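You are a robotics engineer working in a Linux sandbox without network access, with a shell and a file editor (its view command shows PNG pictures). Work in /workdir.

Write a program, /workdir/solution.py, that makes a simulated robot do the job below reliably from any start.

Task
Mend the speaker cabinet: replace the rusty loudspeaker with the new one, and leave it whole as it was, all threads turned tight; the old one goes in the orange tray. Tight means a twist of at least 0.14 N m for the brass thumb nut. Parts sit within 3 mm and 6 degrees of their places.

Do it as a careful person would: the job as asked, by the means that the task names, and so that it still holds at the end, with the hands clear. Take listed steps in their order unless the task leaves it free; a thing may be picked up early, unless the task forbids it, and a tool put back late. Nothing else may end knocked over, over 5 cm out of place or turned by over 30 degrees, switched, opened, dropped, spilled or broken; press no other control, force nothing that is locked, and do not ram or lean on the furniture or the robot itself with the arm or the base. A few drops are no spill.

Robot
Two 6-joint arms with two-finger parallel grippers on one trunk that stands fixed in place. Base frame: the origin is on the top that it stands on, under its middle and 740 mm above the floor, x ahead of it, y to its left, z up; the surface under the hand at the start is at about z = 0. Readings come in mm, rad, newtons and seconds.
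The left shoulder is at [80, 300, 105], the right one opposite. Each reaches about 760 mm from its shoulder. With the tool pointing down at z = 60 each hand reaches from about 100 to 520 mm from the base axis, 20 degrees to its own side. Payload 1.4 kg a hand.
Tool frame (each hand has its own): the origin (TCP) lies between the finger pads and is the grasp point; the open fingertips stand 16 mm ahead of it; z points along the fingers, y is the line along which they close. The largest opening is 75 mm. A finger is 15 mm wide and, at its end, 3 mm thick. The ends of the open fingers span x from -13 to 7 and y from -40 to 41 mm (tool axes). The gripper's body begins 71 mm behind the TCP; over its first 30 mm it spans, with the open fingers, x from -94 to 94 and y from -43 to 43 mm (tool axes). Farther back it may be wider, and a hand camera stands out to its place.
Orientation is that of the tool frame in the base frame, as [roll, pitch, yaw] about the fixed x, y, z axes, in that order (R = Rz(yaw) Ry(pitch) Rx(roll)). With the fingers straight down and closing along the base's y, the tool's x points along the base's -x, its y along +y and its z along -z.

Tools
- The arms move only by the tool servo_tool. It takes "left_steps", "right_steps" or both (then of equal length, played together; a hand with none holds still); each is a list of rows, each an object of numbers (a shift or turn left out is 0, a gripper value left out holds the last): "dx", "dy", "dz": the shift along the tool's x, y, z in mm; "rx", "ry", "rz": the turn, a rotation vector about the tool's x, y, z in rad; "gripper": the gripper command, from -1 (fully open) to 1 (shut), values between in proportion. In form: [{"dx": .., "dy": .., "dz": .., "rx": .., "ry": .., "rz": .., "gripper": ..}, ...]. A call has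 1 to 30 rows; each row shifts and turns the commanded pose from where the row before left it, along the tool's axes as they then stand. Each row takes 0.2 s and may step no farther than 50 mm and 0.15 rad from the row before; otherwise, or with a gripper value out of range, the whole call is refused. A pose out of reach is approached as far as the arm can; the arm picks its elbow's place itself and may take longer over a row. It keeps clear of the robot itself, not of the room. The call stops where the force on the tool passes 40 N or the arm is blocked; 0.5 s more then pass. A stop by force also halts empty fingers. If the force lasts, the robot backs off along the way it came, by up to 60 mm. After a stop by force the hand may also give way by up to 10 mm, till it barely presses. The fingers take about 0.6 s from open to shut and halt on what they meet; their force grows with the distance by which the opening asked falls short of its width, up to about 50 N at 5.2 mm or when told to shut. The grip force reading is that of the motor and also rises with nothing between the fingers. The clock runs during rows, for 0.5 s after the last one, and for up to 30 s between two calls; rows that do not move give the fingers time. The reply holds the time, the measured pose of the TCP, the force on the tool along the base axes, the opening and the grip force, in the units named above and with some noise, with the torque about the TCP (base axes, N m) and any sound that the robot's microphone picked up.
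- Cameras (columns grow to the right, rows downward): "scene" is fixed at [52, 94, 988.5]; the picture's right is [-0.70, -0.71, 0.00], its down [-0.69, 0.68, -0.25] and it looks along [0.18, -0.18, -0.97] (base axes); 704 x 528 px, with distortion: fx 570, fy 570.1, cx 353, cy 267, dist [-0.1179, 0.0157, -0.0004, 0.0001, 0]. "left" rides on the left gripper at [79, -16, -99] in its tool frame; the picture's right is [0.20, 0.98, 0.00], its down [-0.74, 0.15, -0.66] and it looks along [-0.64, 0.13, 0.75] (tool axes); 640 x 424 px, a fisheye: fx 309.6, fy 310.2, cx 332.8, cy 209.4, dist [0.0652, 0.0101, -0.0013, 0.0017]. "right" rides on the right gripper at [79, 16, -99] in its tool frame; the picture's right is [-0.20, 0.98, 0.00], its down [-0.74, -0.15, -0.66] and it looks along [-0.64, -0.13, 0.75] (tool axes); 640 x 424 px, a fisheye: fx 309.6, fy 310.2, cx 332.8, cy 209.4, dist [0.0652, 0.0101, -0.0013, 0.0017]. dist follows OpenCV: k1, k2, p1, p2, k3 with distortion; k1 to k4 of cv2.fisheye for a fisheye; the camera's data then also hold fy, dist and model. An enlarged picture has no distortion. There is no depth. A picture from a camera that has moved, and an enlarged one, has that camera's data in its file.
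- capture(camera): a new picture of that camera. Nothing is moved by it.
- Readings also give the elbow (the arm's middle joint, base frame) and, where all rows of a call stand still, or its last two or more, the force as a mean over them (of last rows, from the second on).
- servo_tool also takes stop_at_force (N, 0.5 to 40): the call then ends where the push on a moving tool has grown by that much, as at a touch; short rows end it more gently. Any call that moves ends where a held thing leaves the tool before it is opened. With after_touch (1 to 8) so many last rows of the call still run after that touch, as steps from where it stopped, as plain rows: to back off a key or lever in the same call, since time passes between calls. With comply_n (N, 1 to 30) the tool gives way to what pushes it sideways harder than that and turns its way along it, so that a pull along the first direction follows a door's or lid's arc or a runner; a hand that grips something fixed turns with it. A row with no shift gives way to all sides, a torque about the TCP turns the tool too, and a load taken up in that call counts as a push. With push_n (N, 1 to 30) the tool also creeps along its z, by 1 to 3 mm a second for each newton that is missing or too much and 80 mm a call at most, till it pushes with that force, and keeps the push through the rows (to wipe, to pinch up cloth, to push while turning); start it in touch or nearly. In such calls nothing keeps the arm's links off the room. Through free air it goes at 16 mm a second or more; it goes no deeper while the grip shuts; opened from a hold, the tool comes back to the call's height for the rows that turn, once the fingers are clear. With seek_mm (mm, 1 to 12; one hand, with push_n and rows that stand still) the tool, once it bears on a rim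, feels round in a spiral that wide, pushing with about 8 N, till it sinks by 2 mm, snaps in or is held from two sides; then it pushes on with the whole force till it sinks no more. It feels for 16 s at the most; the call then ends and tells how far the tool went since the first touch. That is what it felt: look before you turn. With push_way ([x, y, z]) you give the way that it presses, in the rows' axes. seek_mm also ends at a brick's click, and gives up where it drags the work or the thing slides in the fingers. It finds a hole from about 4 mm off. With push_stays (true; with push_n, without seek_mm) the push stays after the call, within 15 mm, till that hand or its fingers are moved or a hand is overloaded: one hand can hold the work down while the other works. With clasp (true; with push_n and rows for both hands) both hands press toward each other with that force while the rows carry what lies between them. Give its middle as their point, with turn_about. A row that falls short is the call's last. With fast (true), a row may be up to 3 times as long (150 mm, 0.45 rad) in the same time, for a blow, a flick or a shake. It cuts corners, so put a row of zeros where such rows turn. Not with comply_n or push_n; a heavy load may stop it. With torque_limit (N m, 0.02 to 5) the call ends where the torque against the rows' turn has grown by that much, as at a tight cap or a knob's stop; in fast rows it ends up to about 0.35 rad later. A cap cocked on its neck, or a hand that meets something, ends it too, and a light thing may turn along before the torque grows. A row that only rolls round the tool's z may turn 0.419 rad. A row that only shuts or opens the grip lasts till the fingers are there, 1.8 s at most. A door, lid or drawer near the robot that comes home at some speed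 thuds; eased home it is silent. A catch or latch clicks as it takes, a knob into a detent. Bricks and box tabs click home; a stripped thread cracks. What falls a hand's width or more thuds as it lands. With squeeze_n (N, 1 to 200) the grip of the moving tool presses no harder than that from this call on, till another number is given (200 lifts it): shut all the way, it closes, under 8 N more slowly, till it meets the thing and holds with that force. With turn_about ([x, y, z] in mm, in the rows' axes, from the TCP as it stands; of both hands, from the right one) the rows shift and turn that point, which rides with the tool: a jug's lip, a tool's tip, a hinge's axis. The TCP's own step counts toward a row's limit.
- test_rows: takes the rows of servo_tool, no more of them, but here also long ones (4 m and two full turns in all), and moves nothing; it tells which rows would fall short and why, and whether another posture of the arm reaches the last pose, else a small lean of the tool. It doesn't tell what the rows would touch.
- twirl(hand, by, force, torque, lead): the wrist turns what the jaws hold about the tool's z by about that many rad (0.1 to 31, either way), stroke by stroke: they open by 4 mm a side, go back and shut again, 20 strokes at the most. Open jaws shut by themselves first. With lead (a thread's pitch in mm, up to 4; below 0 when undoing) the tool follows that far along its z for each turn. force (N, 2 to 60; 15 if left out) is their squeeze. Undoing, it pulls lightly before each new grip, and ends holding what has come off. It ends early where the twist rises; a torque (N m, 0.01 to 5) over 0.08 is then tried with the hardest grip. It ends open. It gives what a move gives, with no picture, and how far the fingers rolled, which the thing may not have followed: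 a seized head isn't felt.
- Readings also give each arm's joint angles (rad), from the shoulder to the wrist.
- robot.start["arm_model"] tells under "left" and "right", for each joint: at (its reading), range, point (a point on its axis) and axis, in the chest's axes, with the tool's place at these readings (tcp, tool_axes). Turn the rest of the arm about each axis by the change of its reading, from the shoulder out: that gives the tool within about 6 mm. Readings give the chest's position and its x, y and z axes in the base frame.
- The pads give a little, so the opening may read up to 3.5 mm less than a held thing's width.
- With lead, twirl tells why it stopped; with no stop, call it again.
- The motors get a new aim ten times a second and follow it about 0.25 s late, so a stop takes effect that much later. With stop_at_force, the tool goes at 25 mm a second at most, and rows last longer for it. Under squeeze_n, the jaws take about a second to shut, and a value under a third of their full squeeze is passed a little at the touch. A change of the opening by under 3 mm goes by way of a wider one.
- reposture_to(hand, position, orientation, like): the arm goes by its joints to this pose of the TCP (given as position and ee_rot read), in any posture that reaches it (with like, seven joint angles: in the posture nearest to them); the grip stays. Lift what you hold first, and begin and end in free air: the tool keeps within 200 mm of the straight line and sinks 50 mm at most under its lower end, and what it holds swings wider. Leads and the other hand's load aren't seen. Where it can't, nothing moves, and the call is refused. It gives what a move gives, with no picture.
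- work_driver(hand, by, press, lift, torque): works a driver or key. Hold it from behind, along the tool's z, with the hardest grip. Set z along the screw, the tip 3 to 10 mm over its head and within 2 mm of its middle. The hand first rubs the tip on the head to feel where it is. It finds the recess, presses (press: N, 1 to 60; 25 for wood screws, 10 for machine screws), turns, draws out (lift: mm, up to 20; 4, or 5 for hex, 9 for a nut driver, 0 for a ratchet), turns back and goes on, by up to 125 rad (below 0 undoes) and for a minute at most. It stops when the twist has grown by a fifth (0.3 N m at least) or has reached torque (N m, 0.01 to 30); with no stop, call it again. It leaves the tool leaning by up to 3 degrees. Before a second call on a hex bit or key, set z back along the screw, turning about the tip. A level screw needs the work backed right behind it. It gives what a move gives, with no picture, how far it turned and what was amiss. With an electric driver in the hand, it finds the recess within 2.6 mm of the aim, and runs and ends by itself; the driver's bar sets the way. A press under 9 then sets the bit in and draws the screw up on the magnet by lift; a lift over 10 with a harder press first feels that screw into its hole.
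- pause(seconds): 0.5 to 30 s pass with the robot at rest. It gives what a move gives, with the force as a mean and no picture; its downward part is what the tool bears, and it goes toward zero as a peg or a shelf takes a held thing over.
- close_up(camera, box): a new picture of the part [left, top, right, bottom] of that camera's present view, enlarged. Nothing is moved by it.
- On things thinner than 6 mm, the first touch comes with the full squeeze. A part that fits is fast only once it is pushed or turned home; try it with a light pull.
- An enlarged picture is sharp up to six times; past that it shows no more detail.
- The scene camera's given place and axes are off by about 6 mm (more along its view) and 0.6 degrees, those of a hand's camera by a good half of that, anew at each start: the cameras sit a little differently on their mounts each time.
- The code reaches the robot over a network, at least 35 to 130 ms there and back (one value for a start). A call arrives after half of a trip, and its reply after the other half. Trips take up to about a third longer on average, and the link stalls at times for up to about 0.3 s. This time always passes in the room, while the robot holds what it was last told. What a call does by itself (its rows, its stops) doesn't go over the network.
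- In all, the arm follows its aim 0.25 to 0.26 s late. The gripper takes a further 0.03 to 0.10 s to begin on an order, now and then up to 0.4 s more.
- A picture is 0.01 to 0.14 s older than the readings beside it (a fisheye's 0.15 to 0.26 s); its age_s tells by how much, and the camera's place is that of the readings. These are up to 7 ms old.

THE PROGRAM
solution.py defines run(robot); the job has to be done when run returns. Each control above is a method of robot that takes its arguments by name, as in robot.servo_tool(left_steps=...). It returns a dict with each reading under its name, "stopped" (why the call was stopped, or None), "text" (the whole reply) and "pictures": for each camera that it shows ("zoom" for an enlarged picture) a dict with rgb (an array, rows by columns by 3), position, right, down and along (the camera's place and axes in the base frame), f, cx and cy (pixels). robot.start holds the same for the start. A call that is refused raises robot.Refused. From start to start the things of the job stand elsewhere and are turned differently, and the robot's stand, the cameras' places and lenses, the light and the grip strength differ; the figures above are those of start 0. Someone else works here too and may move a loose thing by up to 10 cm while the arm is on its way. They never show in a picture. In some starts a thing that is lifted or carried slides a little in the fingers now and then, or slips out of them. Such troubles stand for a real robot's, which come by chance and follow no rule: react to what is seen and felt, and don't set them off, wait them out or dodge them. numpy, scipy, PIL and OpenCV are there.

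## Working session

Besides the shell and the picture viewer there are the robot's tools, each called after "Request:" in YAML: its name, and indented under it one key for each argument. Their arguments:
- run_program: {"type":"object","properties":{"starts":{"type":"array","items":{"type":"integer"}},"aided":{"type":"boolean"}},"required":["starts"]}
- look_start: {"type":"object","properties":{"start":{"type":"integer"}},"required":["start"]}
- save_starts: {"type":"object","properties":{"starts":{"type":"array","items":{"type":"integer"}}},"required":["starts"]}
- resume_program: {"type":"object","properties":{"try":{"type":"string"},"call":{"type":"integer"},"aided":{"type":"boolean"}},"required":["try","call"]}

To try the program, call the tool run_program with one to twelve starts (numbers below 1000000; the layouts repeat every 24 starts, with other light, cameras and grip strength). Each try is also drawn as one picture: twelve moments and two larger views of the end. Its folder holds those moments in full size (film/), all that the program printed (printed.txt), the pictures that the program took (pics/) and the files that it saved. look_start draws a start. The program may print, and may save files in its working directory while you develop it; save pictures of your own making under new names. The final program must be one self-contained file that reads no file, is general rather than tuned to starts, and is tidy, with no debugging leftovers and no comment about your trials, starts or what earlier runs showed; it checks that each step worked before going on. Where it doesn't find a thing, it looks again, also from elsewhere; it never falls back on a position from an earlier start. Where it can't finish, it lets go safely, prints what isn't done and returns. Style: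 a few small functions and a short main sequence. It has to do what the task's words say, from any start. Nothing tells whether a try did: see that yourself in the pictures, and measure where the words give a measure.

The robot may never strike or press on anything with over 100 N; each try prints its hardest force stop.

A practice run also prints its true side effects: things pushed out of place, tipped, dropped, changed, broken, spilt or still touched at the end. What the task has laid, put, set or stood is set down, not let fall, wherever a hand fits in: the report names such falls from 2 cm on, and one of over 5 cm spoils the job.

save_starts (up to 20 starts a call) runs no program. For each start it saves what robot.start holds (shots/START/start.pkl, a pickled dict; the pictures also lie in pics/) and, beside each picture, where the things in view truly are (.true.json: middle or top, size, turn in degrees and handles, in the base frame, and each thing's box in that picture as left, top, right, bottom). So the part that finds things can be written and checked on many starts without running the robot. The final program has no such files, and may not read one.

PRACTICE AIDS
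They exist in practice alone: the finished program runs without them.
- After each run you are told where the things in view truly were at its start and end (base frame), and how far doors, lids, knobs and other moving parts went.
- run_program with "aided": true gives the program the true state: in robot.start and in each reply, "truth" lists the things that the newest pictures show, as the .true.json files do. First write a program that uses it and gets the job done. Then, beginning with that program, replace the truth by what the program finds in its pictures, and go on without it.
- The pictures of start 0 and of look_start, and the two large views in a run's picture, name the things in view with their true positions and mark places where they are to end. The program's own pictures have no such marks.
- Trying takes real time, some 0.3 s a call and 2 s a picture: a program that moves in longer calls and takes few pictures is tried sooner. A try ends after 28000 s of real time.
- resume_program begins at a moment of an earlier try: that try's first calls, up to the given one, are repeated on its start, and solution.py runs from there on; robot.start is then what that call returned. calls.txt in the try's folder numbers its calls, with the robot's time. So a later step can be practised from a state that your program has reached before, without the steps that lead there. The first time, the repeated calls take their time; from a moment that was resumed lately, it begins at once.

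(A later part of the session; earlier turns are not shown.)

Request:
run_program:
  starts: [3,4,15,6,8,9,11,13,16,19,20,23]
  aided: true

```text
start 3: the program ran to its end; ended at 1019 s after 830 calls; force stops 0; side effects: none; picture: runs/024_start3/film.png
truly, at the start (base frame, mm): speaker cabinet middle [246.0, -111.0, 36.0], turned -86.0 degrees; new loudspeaker middle [250.0, -330.0, 19.0], turned 177.0 degrees; clamp bar middle [246.0, -111.0, 53.0], turned -86.0 degrees; brass thumb nut middle [242.0, -51.0, 64.0], turned -86.0 degrees; brass thumb nut middle [250.0, -171.0, 64.0], turned -86.0 degrees; rusty loudspeaker middle [246.0, -111.0, 30.0], turned -86.0 degrees; orange tray top [285.0, 97.0, 4.0], turned -90.0 degrees; purple coil middle [412.0, 300.0, 36.0], turned -80.0 degrees; fuse plug middle [348.0, 300.0, 23.0], turned -90.0 degrees; green coil middle [476.0, 300.0, 36.0], turned -65.0 degrees; black fluted knob middle [412.0, 230.0, 30.0], turned -90.0 degrees; voltage plug middle [348.0, 230.0, 23.0], turned -90.0 degrees; yellow coil middle [476.0, 230.0, 36.0], turned -110.0 degrees; coil block middle [350.0, 265.0, 10.0], turned -90.0 degrees; dial bulb middle [284.0, 300.0, 27.0], turned -90.0 degrees; dial bulb middle [284.0, 230.0, 27.0], turned -90.0 degrees
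truly, at the end (base frame, mm): speaker cabinet middle [244.0, -111.0, 36.0], turned -88.0 degrees; new loudspeaker middle [244.0, -112.0, 30.0], turned -148.0 degrees; clamp bar middle [244.0, -112.0, 53.0], turned -88.0 degrees; brass thumb nut middle [242.0, -51.0, 64.0], turned 73.0 degrees; brass thumb nut middle [246.0, -171.0, 64.0], turned 89.0 degrees; rusty loudspeaker middle [285.0, 98.0, 23.0], turned -91.0 degrees; orange tray top [285.0, 97.0, 4.0], turned -90.0 degrees; purple coil middle [412.0, 300.0, 36.0], turned -80.0 degrees; fuse plug middle [348.0, 300.0, 23.0], turned -90.0 degrees; green coil middle [476.0, 300.0, 36.0], turned -65.0 degrees; black fluted knob middle [412.0, 230.0, 30.0], turned -90.0 degrees; voltage plug middle [348.0, 230.0, 23.0], turned -90.0 degrees; yellow coil middle [476.0, 230.0, 36.0], turned -110.0 degrees; coil block middle [350.0, 265.0, 10.0], turned -90.0 degrees; dial bulb middle [284.0, 300.0, 27.0], turned -90.0 degrees; dial bulb middle [284.0, 230.0, 27.0], turned -90.0 degrees
Starting over: the rusty loudspeaker slipped out of the fingers

start 4: the program ran to its end; ended at 1039 s after 868 calls; force stops 0; side effects: none; picture: runs/024_start4/film.png
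truly, at the start (base frame, mm): speaker cabinet middle [410.0, -122.0, 36.0], turned -91.0 degrees; new loudspeaker middle [166.0, -204.0, 19.0], turned 3.0 degrees; clamp bar middle [410.0, -122.0, 53.0], turned -91.0 degrees; brass thumb nut middle [411.0, -62.0, 64.0], turned -91.0 degrees; brass thumb nut middle [409.0, -182.0, 64.0], turned -91.0 degrees; rusty loudspeaker middle [410.0, -122.0, 30.0], turned -91.0 degrees; orange tray top [285.0, 97.0, 4.0], turned -90.0 degrees; purple coil middle [412.0, 300.0, 36.0], turned -80.0 degrees; fuse plug middle [348.0, 300.0, 23.0], turned -90.0 degrees; green coil middle [476.0, 300.0, 36.0], turned -65.0 degrees; black fluted knob middle [412.0, 230.0, 30.0], turned -90.0 degrees; voltage plug middle [348.0, 230.0, 23.0], turned -90.0 degrees; yellow coil middle [476.0, 230.0, 36.0], turned -110.0 degrees; coil block middle [350.0, 265.0, 10.0], turned -90.0 degrees; dial bulb middle [284.0, 300.0, 27.0], turned -90.0 degrees; dial bulb middle [284.0, 230.0, 27.0], turned -90.0 degrees
truly, at the end (base frame, mm): speaker cabinet middle [411.0, -121.0, 36.0], turned -91.0 degrees; new loudspeaker middle [411.0, -122.0, 30.0], turned 28.0 degrees; clamp bar middle [412.0, -122.0, 53.0], turned -91.0 degrees; brass thumb nut middle [413.0, -61.0, 64.0], turned 78.0 degrees; brass thumb nut middle [410.0, -181.0, 64.0], turned 71.0 degrees; rusty loudspeaker middle [286.0, 97.0, 23.0], turned -90.0 degrees; orange tray top [285.0, 96.0, 4.0], turned -90.0 degrees; purple coil middle [412.0, 300.0, 36.0], turned -80.0 degrees; fuse plug middle [348.0, 300.0, 23.0], turned -90.0 degrees; green coil middle [476.0, 300.0, 36.0], turned -65.0 degrees; black fluted knob middle [412.0, 230.0, 30.0], turned -90.0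 degrees; voltage plug middle [348.0, 230.0, 23.0], turned -90.0 degrees; yellow coil middle [476.0, 230.0, 36.0], turned -110.0 degrees; coil block middle [350.0, 265.0, 10.0], turned -90.0 degrees; dial bulb middle [284.0, 300.0, 27.0], turned -90.0 degrees; dial bulb middle [284.0, 230.0, 27.0], turned -90.0 degrees
Starting over: the tray isn't where it was
Starting over: the tray isn't where it was
Starting over: the rusty loudspeaker isn't where it was

start 15: the program ran to its end; ended at 1040 s after 821 calls; force stops 0; side effects: none; picture: runs/024_start15/film.png
truly, at the start (base frame, mm): speaker cabinet middle [254.0, -156.0, 36.0], turned -116.0 degrees; new loudspeaker middle [238.0, -372.0, 19.0], turned 159.0 degrees; clamp bar middle [254.0, -156.0, 53.0], turned -116.0 degrees; brass thumb nut middle [280.0, -102.0, 64.0], turned -116.0 degrees; brass thumb nut middle [227.0, -209.0, 64.0], turned -116.0 degrees; rusty loudspeaker middle [254.0, -156.0, 30.0], turned -116.0 degrees; orange tray top [285.0, 97.0, 4.0], turned -90.0 degrees; purple coil middle [412.0, 300.0, 36.0], turned -80.0 degrees; fuse plug middle [348.0, 300.0, 23.0], turned -90.0 degrees; green coil middle [476.0, 300.0, 36.0], turned -65.0 degrees; black fluted knob middle [412.0, 230.0, 30.0], turned -90.0 degrees; voltage plug middle [348.0, 230.0, 23.0], turned -90.0 degrees; yellow coil middle [476.0, 230.0, 36.0], turned -110.0 degrees; coil block middle [350.0, 265.0, 10.0], turned -90.0 degrees; dial bulb middle [284.0, 300.0, 27.0], turned -90.0 degrees; dial bulb middle [284.0, 230.0, 27.0], turned -90.0 degrees
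truly, at the end (base frame, mm): speaker cabinet middle [247.0, -155.0, 36.0], turned -120.0 degrees; new loudspeaker middle [246.0, -155.0, 30.0], turned 179.0 degrees; clamp bar middle [246.0, -156.0, 53.0], turned -120.0 degrees; brass thumb nut middle [277.0, -104.0, 64.0], turned 41.0 degrees; brass thumb nut middle [216.0, -207.0, 64.0], turned 88.0 degrees; rusty loudspeaker middle [285.0, 98.0, 23.0], turned -135.0 degrees; orange tray top [285.0, 97.0, 4.0], turned -90.0 degrees; purple coil middle [412.0, 300.0, 36.0], turned -80.0 degrees; fuse plug middle [348.0, 300.0, 23.0], turned -90.0 degrees; green coil middle [476.0, 300.0, 36.0], turned -65.0 degrees; black fluted knob middle [412.0, 230.0, 30.0], turned -90.0 degrees; voltage plug middle [348.0, 230.0, 23.0], turned -90.0 degrees; yellow coil middle [476.0, 230.0, 36.0], turned -110.0 degrees; coil block middle [350.0, 265.0, 10.0], turned -90.0 degrees; dial bulb middle [284.0, 300.0, 27.0], turned -90.0 degrees; dial bulb middle [284.0, 230.0, 27.0], turned -90.0 degrees
Starting over: the rusty loudspeaker isn't where it was

start 6: the program ran to its end; ended at 935 s after 768 calls; force stops 1, the hardest at 40 N; side effects: none; picture: runs/024_start6/film.png
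truly, at the start (base frame, mm): speaker cabinet middle [234.0, -111.0, 36.0], turned -81.0 degrees; new loudspeaker middle [340.0, -340.0, 19.0], turned -174.0 degrees; clamp bar middle [234.0, -111.0, 53.0], turned -81.0 degrees; brass thumb nut middle [225.0, -52.0, 64.0], turned -81.0 degrees; brass thumb nut middle [243.0, -171.0, 64.0], turned -81.0 degrees; rusty loudspeaker middle [234.0, -111.0, 30.0], turned -81.0 degrees; orange tray top [285.0, 97.0, 4.0], turned -90.0 degrees; purple coil middle [412.0, 300.0, 36.0], turned -80.0 degrees; fuse plug middle [348.0, 300.0, 23.0], turned -90.0 degrees; green coil middle [476.0, 300.0, 36.0], turned -65.0 degrees; black fluted knob middle [412.0, 230.0, 30.0], turned -90.0 degrees; voltage plug middle [348.0, 230.0, 23.0], turned -90.0 degrees; yellow coil middle [476.0, 230.0, 36.0], turned -110.0 degrees; coil block middle [350.0, 265.0, 10.0], turned -90.0 degrees; dial bulb middle [284.0, 300.0, 27.0], turned -90.0 degrees; dial bulb middle [284.0, 230.0, 27.0], turned -90.0 degrees
truly, at the end (base frame, mm): speaker cabinet middle [233.0, -112.0, 36.0], turned -82.0 degrees; new loudspeaker middle [233.0, -112.0, 30.0], turned -82.0 degrees; clamp bar middle [233.0, -113.0, 53.0], turned -82.0 degrees; brass thumb nut middle [224.0, -52.0, 64.0], turned 125.0 degrees; brass thumb nut middle [242.0, -171.0, 64.0], turned 83.0 degrees; rusty loudspeaker middle [285.0, 95.0, 23.0], turned 0.0 degrees; orange tray top [285.0, 97.0, 4.0], turned -90.0 degrees; purple coil middle [412.0, 300.0, 36.0], turned -80.0 degrees; fuse plug middle [348.0, 300.0, 23.0], turned -90.0 degrees; green coil middle [476.0, 300.0, 36.0], turned -65.0 degrees; black fluted knob middle [412.0, 230.0, 30.0], turned -90.0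 degrees; voltage plug middle [348.0, 230.0, 23.0], turned -90.0 degrees; yellow coil middle [476.0, 230.0, 36.0], turned -110.0 degrees; coil block middle [350.0, 265.0, 10.0], turned -90.0 degrees; dial bulb middle [284.0, 300.0, 27.0], turned -90.0 degrees; dial bulb middle [284.0, 230.0, 27.0], turned -90.0 degrees

start 8: the program ran to its end; ended at 959 s after 815 calls; force stops 0; side effects: none; picture: runs/024_start8/film.png
truly, at the start (base frame, mm): speaker cabinet middle [386.0, -307.0, 36.0], turned -97.0 degrees; new loudspeaker middle [150.0, -505.0, 19.0], turned -53.0 degrees; clamp bar middle [386.0, -307.0, 53.0], turned -97.0 degrees; brass thumb nut middle [393.0, -247.0, 64.0], turned -97.0 degrees; brass thumb nut middle [379.0, -366.0, 64.0], turned -97.0 degrees; rusty loudspeaker middle [386.0, -307.0, 30.0], turned -97.0 degrees; orange tray top [285.0, -103.0, 4.0], turned -90.0 degrees; valve radio chassis middle [300.0, 320.0, 44.0], turned -90.0 degrees; purple coil middle [412.0, 100.0, 36.0], turned -80.0 degrees; loudspeaker leaflet middle [614.0, -334.0, 133.0], turned -90.0 degrees; fuse plug middle [348.0, 100.0, 23.0], turned -90.0 degrees; green coil middle [476.0, 100.0, 36.0], turned -65.0 degrees; valve chassis leaflet middle [634.0, 320.0, 133.0], turned -90.0 degrees; dial bulb middle [284.0, 100.0, 27.0], turned -90.0 degrees; orange tray middle [285.0, -103.0, 13.0], turned -90.0 degrees; coil block middle [350.0, 65.0, 10.0], turned -90.0 degrees
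truly, at the end (base frame, mm): speaker cabinet middle [388.0, -307.0, 36.0], turned -97.0 degrees; new loudspeaker middle [388.0, -307.0, 30.0], turned -32.0 degrees; clamp bar middle [387.0, -306.0, 53.0], turned -97.0 degrees; brass thumb nut middle [395.0, -247.0, 64.0], turned 56.0 degrees; brass thumb nut middle [380.0, -366.0, 64.0], turned -40.0 degrees; rusty loudspeaker middle [285.0, -104.0, 23.0], turned -49.0 degrees; orange tray top [285.0, -103.0, 4.0], turned -90.0 degrees; valve radio chassis middle [300.0, 320.0, 44.0], turned -90.0 degrees; orange tray middle [285.0, -103.0, 13.0], turned -90.0 degrees; purple coil middle [412.0, 100.0, 36.0], turned -80.0 degrees; fuse plug middle [348.0, 100.0, 23.0], turned -90.0 degrees; green coil middle [476.0, 100.0, 36.0], turned -65.0 degrees; valve chassis leaflet middle [634.0, 320.0, 133.0], turned -90.0 degrees; dial bulb middle [284.0, 100.0, 27.0], turned -90.0 degrees; coil block middle [350.0, 65.0, 10.0], turned -90.0 degrees; brown fluted knob middle [220.0, 100.0, 30.0], turned -90.0 degrees

start 9: the program ran to its end; ended at 941 s after 796 calls; force stops 0; side effects: none; picture: runs/024_start9/film.png
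truly, at the start (base frame, mm): speaker cabinet middle [306.0, -363.0, 36.0], turned -81.0 degrees; new loudspeaker middle [330.0, -579.0, 19.0], turned -165.0 degrees; clamp bar middle [306.0, -363.0, 53.0], turned -81.0 degrees; brass thumb nut middle [297.0, -304.0, 64.0], turned -81.0 degrees; brass thumb nut middle [315.0, -422.0, 64.0], turned -81.0 degrees; rusty loudspeaker middle [306.0, -363.0, 30.0], turned -81.0 degrees; orange tray top [285.0, -153.0, 4.0], turned -90.0 degrees; valve radio chassis middle [300.0, 270.0, 44.0], turned -90.0 degrees; valve chassis leaflet middle [634.0, 270.0, 133.0], turned -90.0 degrees; purple coil middle [412.0, 50.0, 36.0], turned -80.0 degrees; fuse plug middle [348.0, 50.0, 23.0], turned -90.0 degrees; green coil middle [476.0, 50.0, 36.0], turned -65.0 degrees; dial bulb middle [284.0, 50.0, 27.0], turned -90.0 degrees; coil block middle [350.0, 15.0, 10.0], turned -90.0 degrees; brown fluted knob middle [220.0, 50.0, 30.0], turned -90.0 degrees; black fluted knob middle [412.0, -20.0, 30.0], turned -90.0 degrees
truly, at the end (base frame, mm): speaker cabinet middle [307.0, -362.0, 36.0], turned -82.0 degrees; new loudspeaker middle [306.0, -362.0, 30.0], turned 158.0 degrees; clamp bar middle [306.0, -362.0, 53.0], turned -82.0 degrees; brass thumb nut middle [298.0, -303.0, 64.0], turned 2.0 degrees; brass thumb nut middle [315.0, -422.0, 64.0], turned 79.0 degrees; rusty loudspeaker middle [284.0, -153.0, 23.0], turned -45.0 degrees; orange tray top [285.0, -153.0, 4.0], turned -90.0 degrees; valve radio chassis middle [300.0, 270.0, 44.0], turned -90.0 degrees; orange tray middle [285.0, -153.0, 13.0], turned -90.0 degrees; valve chassis leaflet middle [634.0, 270.0, 133.0], turned -90.0 degrees; purple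 coil middle [412.0, 50.0, 36.0], turned -80.0 degrees; brown fluted knob middle [220.0, -20.0, 30.0], turned -90.0 degrees; dial bulb middle [284.0, -20.0, 27.0], turned -90.0 degrees; fuse plug middle [348.0, 50.0, 23.0], turned -90.0 degrees; green coil middle [476.0, 50.0, 36.0], turned -65.0 degrees; voltage plug middle [348.0, -20.0, 23.0], turned -90.0 degrees

start 11: the program ran to its end; ended at 961 s after 778 calls; force stops 0; side effects: none; picture: runs/024_start11/film.png
truly, at the start (base frame, mm): speaker cabinet middle [367.0, -338.0, 36.0], turned -101.0 degrees; new loudspeaker middle [183.0, -535.0, 19.0], turned -128.0 degrees; clamp bar middle [367.0, -338.0, 53.0], turned -101.0 degrees; brass thumb nut middle [378.0, -279.0, 64.0], turned -101.0 degrees; brass thumb nut middle [356.0, -397.0, 64.0], turned -101.0 degrees; rusty loudspeaker middle [367.0, -338.0, 30.0], turned -101.0 degrees; orange tray top [285.0, -103.0, 4.0], turned -90.0 degrees; valve radio chassis middle [300.0, 320.0, 44.0], turned -90.0 degrees; loudspeaker leaflet middle [596.0, -314.0, 133.0], turned -88.0 degrees; purple coil middle [412.0, 100.0, 36.0], turned -80.0 degrees; fuse plug middle [348.0, 100.0, 23.0], turned -90.0 degrees; green coil middle [476.0, 100.0, 36.0], turned -65.0 degrees; valve chassis leaflet middle [634.0, 320.0, 133.0], turned -90.0 degrees; dial bulb middle [284.0, 100.0, 27.0], turned -90.0 degrees; orange tray middle [285.0, -103.0, 13.0], turned -90.0 degrees; coil block middle [350.0, 65.0, 10.0], turned -90.0 degrees
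truly, at the end (base frame, mm): speaker cabinet middle [367.0, -338.0, 36.0], turned -101.0 degrees; new loudspeaker middle [367.0, -338.0, 30.0], turned -159.0 degrees; clamp bar middle [367.0, -337.0, 53.0], turned -101.0 degrees; brass thumb nut middle [379.0, -279.0, 64.0], turned 61.0 degrees; brass thumb nut middle [356.0, -397.0, 64.0], turned 59.0 degrees; rusty loudspeaker middle [285.0, -104.0, 23.0], turned -45.0 degrees; orange tray top [285.0, -103.0, 4.0], turned -90.0 degrees; valve radio chassis middle [300.0, 320.0, 44.0], turned -90.0 degrees; orange tray middle [285.0, -103.0, 13.0], turned -90.0 degrees; purple coil middle [412.0, 100.0, 36.0], turned -80.0 degrees; fuse plug middle [348.0, 100.0, 23.0], turned -90.0 degrees; green coil middle [476.0, 100.0, 36.0], turned -65.0 degrees; valve chassis leaflet middle [634.0, 320.0, 133.0], turned -90.0 degrees; dial bulb middle [284.0, 100.0, 27.0], turned -90.0 degrees; coil block middle [350.0, 65.0, 10.0], turned -90.0 degrees; brown fluted knob middle [220.0, 100.0, 30.0], turned -90.0 degrees

start 13: the program ran to its end; ended at 958 s after 828 calls; force stops 0; side effects: none; picture: runs/024_start13/film.png
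truly, at the start (base frame, mm): speaker cabinet middle [310.0, -299.0, 36.0], turned -93.0 degrees; new loudspeaker middle [284.0, -514.0, 19.0], turned 166.0 degrees; clamp bar middle [310.0, -299.0, 53.0], turned -93.0 degrees; brass thumb nut middle [313.0, -239.0, 64.0], turned -93.0 degrees; brass thumb nut middle [307.0, -359.0, 64.0], turned -93.0 degrees; rusty loudspeaker middle [310.0, -299.0, 30.0], turned -93.0 degrees; orange tray top [285.0, -103.0, 4.0], turned -90.0 degrees; valve radio chassis middle [300.0, 320.0, 44.0], turned -90.0 degrees; loudspeaker leaflet middle [582.0, -300.0, 133.0], turned -98.0 degrees; purple coil middle [412.0, 100.0, 36.0], turned -80.0 degrees; fuse plug middle [348.0, 100.0, 23.0], turned -90.0 degrees; green coil middle [476.0, 100.0, 36.0], turned -65.0 degrees; valve chassis leaflet middle [634.0, 320.0, 133.0], turned -90.0 degrees; dial bulb middle [284.0, 100.0, 27.0], turned -90.0 degrees; orange tray middle [285.0, -103.0, 13.0], turned -90.0 degrees; coil block middle [350.0, 65.0, 10.0], turned -90.0 degrees
truly, at the end (base frame, mm): speaker cabinet middle [310.0, -299.0, 36.0], turned -93.0 degrees; new loudspeaker middle [309.0, -299.0, 30.0], turned -151.0 degrees; clamp bar middle [310.0, -299.0, 53.0], turned -93.0 degrees; brass thumb nut middle [313.0, -239.0, 64.0], turned 64.0 degrees; brass thumb nut middle [307.0, -359.0, 64.0], turned 72.0 degrees; rusty loudspeaker middle [284.0, -103.0, 23.0], turned -45.0 degrees; orange tray top [284.0, -103.0, 4.0], turned -90.0 degrees; valve radio chassis middle [300.0, 320.0, 44.0], turned -90.0 degrees; orange tray middle [284.0, -103.0, 13.0], turned -90.0 degrees; purple coil middle [412.0, 100.0, 36.0], turned -80.0 degrees; fuse plug middle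 [348.0, 100.0, 23.0], turned -90.0 degrees; green coil middle [476.0, 100.0, 36.0], turned -65.0 degrees; valve chassis leaflet middle [634.0, 320.0, 133.0], turned -90.0 degrees; dial bulb middle [284.0, 100.0, 27.0], turned -90.0 degrees; coil block middle [350.0, 65.0, 10.0], turned -90.0 degrees; brown fluted knob middle [220.0, 100.0, 30.0], turned -90.0 degrees

start 16: the program ran to its end; ended at 436 s after 347 calls; force stops 0; side effects: none; picture: runs/024_start16/film.png
truly, at the start (base frame, mm): speaker cabinet middle [211.0, -116.0, 36.0], turned -76.0 degrees; new loudspeaker middle [364.0, -330.0, 19.0], turned -82.0 degrees; clamp bar middle [211.0, -116.0, 53.0], turned -76.0 degrees; brass thumb nut middle [196.0, -57.0, 64.0], turned -76.0 degrees; brass thumb nut middle [225.0, -174.0, 64.0], turned -76.0 degrees; rusty loudspeaker middle [211.0, -116.0, 30.0], turned -76.0 degrees; orange tray top [285.0, 97.0, 4.0], turned -90.0 degrees; purple coil middle [412.0, 300.0, 36.0], turned -80.0 degrees; fuse plug middle [348.0, 300.0, 23.0], turned -90.0 degrees; green coil middle [476.0, 300.0, 36.0], turned -65.0 degrees; black fluted knob middle [412.0, 230.0, 30.0], turned -90.0 degrees; voltage plug middle [348.0, 230.0, 23.0], turned -90.0 degrees; yellow coil middle [476.0, 230.0, 36.0], turned -110.0 degrees; coil block middle [350.0, 265.0, 10.0], turned -90.0 degrees; dial bulb middle [284.0, 300.0, 27.0], turned -90.0 degrees; dial bulb middle [284.0, 230.0, 27.0], turned -90.0 degrees
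truly, at the end (base frame, mm): speaker cabinet middle [212.0, -116.0, 36.0], turned -76.0 degrees; new loudspeaker middle [364.0, -330.0, 19.0], turned -82.0 degrees; clamp bar middle [212.0, -116.0, 54.0], turned -76.0 degrees; brass thumb nut middle [343.0, -105.0, 7.0], turned 68.0 degrees; brass thumb nut middle [354.0, -164.0, 7.0], turned 72.0 degrees; rusty loudspeaker middle [212.0, -116.0, 30.0], turned -76.0 degrees; orange tray top [285.0, 97.0, 4.0], turned -90.0 degrees; purple coil middle [412.0, 300.0, 36.0], turned -80.0 degrees; fuse plug middle [348.0, 300.0, 23.0], turned -90.0 degrees; green coil middle [476.0, 300.0, 36.0], turned -65.0 degrees; black fluted knob middle [412.0, 230.0, 30.0], turned -90.0 degrees; voltage plug middle [348.0, 230.0, 23.0], turned -90.0 degrees; yellow coil middle [476.0, 230.0, 36.0], turned -110.0 degrees; coil block middle [350.0, 265.0, 10.0], turned -90.0 degrees; dial bulb middle [284.0, 300.0, 27.0], turned -90.0 degrees; dial bulb middle [284.0, 230.0, 27.0], turned -90.0 degrees
Stopped: there is no room to take the clamp bar. Not done: take off the clamp bar; put the rusty loudspeaker in the tray; seat the new loudspeaker; put the clamp bar on; screw a thumb nut tight; screw a thumb nut tight.

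start 19: the program ran to its end; ended at 1039 s after 798 calls; force stops 0; side effects: none; picture: runs/024_start19/film.png
truly, at the start (base frame, mm): speaker cabinet middle [273.0, -292.0, 36.0], turned -93.0 degrees; new loudspeaker middle [152.0, -484.0, 19.0], turned -124.0 degrees; clamp bar middle [273.0, -292.0, 53.0], turned -93.0 degrees; brass thumb nut middle [276.0, -232.0, 64.0], turned -93.0 degrees; brass thumb nut middle [269.0, -352.0, 64.0], turned -93.0 degrees; rusty loudspeaker middle [273.0, -292.0, 30.0], turned -93.0 degrees; orange tray top [285.0, -103.0, 4.0], turned -90.0 degrees; valve radio chassis middle [300.0, 320.0, 44.0], turned -90.0 degrees; loudspeaker leaflet middle [534.0, -340.0, 133.0], turned -78.0 degrees; purple coil middle [412.0, 100.0, 36.0], turned -80.0 degrees; fuse plug middle [348.0, 100.0, 23.0], turned -90.0 degrees; green coil middle [476.0, 100.0, 36.0], turned -65.0 degrees; valve chassis leaflet middle [634.0, 320.0, 133.0], turned -90.0 degrees; dial bulb middle [284.0, 100.0, 27.0], turned -90.0 degrees; orange tray middle [285.0, -103.0, 13.0], turned -90.0 degrees; coil block middle [350.0, 65.0, 10.0], turned -90.0 degrees
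truly, at the end (base frame, mm): speaker cabinet middle [271.0, -291.0, 36.0], turned -93.0 degrees; new loudspeaker middle [271.0, -291.0, 30.0], turned -150.0 degrees; clamp bar middle [271.0, -292.0, 53.0], turned -93.0 degrees; brass thumb nut middle [274.0, -231.0, 64.0], turned 70.0 degrees; brass thumb nut middle [268.0, -351.0, 64.0], turned 55.0 degrees; rusty loudspeaker middle [285.0, -104.0, 23.0], turned -45.0 degrees; orange tray top [285.0, -103.0, 4.0], turned -90.0 degrees; valve radio chassis middle [300.0, 320.0, 44.0], turned -90.0 degrees; orange tray middle [285.0, -103.0, 13.0], turned -90.0 degrees; purple coil middle [412.0, 100.0, 36.0], turned -80.0 degrees; fuse plug middle [348.0, 100.0, 23.0], turned -90.0 degrees; green coil middle [476.0, 100.0, 36.0], turned -65.0 degrees; valve chassis leaflet middle [634.0, 320.0, 133.0], turned -90.0 degrees; dial bulb middle [284.0, 100.0, 27.0], turned -90.0 degrees; coil block middle [350.0, 65.0, 10.0], turned -90.0 degrees; brown fluted knob middle [220.0, 100.0, 30.0], turned -90.0 degrees
Starting over: the clamp bar hasn't stayed in its place

start 20: the program ran to its end; ended at 391 s after 317 calls; force stops 20, the hardest at 57 N; side effects: none; picture: runs/024_start20/film.png
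truly, at the start (base frame, mm): speaker cabinet middle [331.0, -190.0, 36.0], turned -89.0 degrees; new loudspeaker middle [178.0, -434.0, 19.0], turned -74.0 degrees; clamp bar middle [331.0, -190.0, 53.0], turned -89.0 degrees; brass thumb nut middle [330.0, -130.0, 64.0], turned -89.0 degrees; brass thumb nut middle [332.0, -250.0, 64.0], turned -89.0 degrees; rusty loudspeaker middle [331.0, -190.0, 30.0], turned -89.0 degrees; orange tray top [285.0, -3.0, 4.0], turned -90.0 degrees; purple coil middle [412.0, 200.0, 36.0], turned -80.0 degrees; fuse plug middle [348.0, 200.0, 23.0], turned -90.0 degrees; green coil middle [476.0, 200.0, 36.0], turned -65.0 degrees; loudspeaker leaflet middle [573.0, -288.0, 133.0], turned -85.0 degrees; valve radio chassis middle [300.0, 420.0, 44.0], turned -90.0 degrees; dial bulb middle [284.0, 200.0, 27.0], turned -90.0 degrees; coil block middle [350.0, 165.0, 10.0], turned -90.0 degrees; black fluted knob middle [412.0, 130.0, 30.0], turned -90.0 degrees; voltage plug middle [348.0, 130.0, 23.0], turned -90.0 degrees
truly, at the end (base frame, mm): speaker cabinet middle [332.0, -190.0, 36.0], turned -89.0 degrees; new loudspeaker middle [178.0, -434.0, 19.0], turned -74.0 degrees; clamp bar middle [332.0, -190.0, 53.0], turned -89.0 degrees; brass thumb nut middle [239.0, -210.0, 7.0], turned -123.0 degrees; brass thumb nut middle [333.0, -250.0, 64.0], turned -89.0 degrees; rusty loudspeaker middle [332.0, -190.0, 30.0], turned -89.0 degrees; orange tray top [285.0, -3.0, 4.0], turned -90.0 degrees; purple coil middle [412.0, 200.0, 36.0], turned -80.0 degrees; fuse plug middle [348.0, 200.0, 23.0], turned -90.0 degrees; green coil middle [476.0, 200.0, 36.0], turned -65.0 degrees; valve radio chassis middle [300.0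, 420.0, 44.0], turned -90.0 degrees; dial bulb middle [284.0, 200.0, 27.0], turned -90.0 degrees; coil block middle [350.0, 165.0, 10.0], turned -90.0 degrees; black fluted knob middle [412.0, 130.0, 30.0], turned -90.0 degrees; voltage plug middle [348.0, 130.0, 23.0], turned -90.0 degrees; yellow coil middle [476.0, 130.0, 36.0], turned -110.0 degrees
Starting over: the thumb nut slipped out of the fingers
Starting over: the thumb nut has moved
Starting over: the thumb nut isn't where it was
Starting over: the hand doesn't get to the thumb nut
Starting over: the thumb nut isn't where it was
Starting over: the hand doesn't get to the thumb nut
Starting over: the hand doesn't get to the thumb nut
Starting over: the hand doesn't get to the thumb nut
Stopped: it failed again and again. Not done: take off a thumb nut; take off a thumb nut; take off the clamp bar; put the rusty loudspeaker in the tray; seat the new loudspeaker; put the clamp bar on; screw a thumb nut tight; screw a thumb nut tight.

start 23: the program ran to its end; ended at 991 s after 817 calls; force stops 0; side effects: none; picture: runs/024_start23/film.png
truly, at the start (base frame, mm): speaker cabinet middle [314.0, -97.0, 36.0], turned -84.0 degrees; new loudspeaker middle [269.0, -332.0, 19.0], turned -131.0 degrees; clamp bar middle [314.0, -97.0, 53.0], turned -84.0 degrees; brass thumb nut middle [308.0, -38.0, 64.0], turned -84.0 degrees; brass thumb nut middle [320.0, -157.0, 64.0], turned -84.0 degrees; rusty loudspeaker middle [314.0, -97.0, 30.0], turned -84.0 degrees; orange tray top [285.0, 97.0, 4.0], turned -90.0 degrees; purple coil middle [412.0, 300.0, 36.0], turned -80.0 degrees; fuse plug middle [348.0, 300.0, 23.0], turned -90.0 degrees; green coil middle [476.0, 300.0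, 36.0], turned -65.0 degrees; black fluted knob middle [412.0, 230.0, 30.0], turned -90.0 degrees; voltage plug middle [348.0, 230.0, 23.0], turned -90.0 degrees; yellow coil middle [476.0, 230.0, 36.0], turned -110.0 degrees; coil block middle [350.0, 265.0, 10.0], turned -90.0 degrees; dial bulb middle [284.0, 300.0, 27.0], turned -90.0 degrees; dial bulb middle [284.0, 230.0, 27.0], turned -90.0 degrees
truly, at the end (base frame, mm): speaker cabinet middle [314.0, -97.0, 36.0], turned -84.0 degrees; new loudspeaker middle [314.0, -98.0, 30.0], turned -85.0 degrees; clamp bar middle [314.0, -97.0, 53.0], turned -84.0 degrees; brass thumb nut middle [308.0, -37.0, 64.0], turned -177.0 degrees; brass thumb nut middle [320.0, -157.0, 64.0], turned 68.0 degrees; rusty loudspeaker middle [284.0, 97.0, 23.0], turned 0.0 degrees; orange tray top [285.0, 97.0, 4.0], turned -90.0 degrees; purple coil middle [412.0, 300.0, 36.0], turned -80.0 degrees; fuse plug middle [348.0, 300.0, 23.0], turned -90.0 degrees; green coil middle [476.0, 300.0, 36.0], turned -65.0 degrees; black fluted knob middle [412.0, 230.0, 30.0], turned -90.0 degrees; voltage plug middle [348.0, 230.0, 23.0], turned -90.0 degrees; yellow coil middle [476.0, 230.0, 36.0], turned -110.0 degrees; coil block middle [350.0, 265.0, 10.0], turned -90.0 degrees; dial bulb middle [284.0, 300.0, 27.0], turned -90.0 degrees; dial bulb middle [284.0, 230.0, 27.0], turned -90.0 degrees
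```

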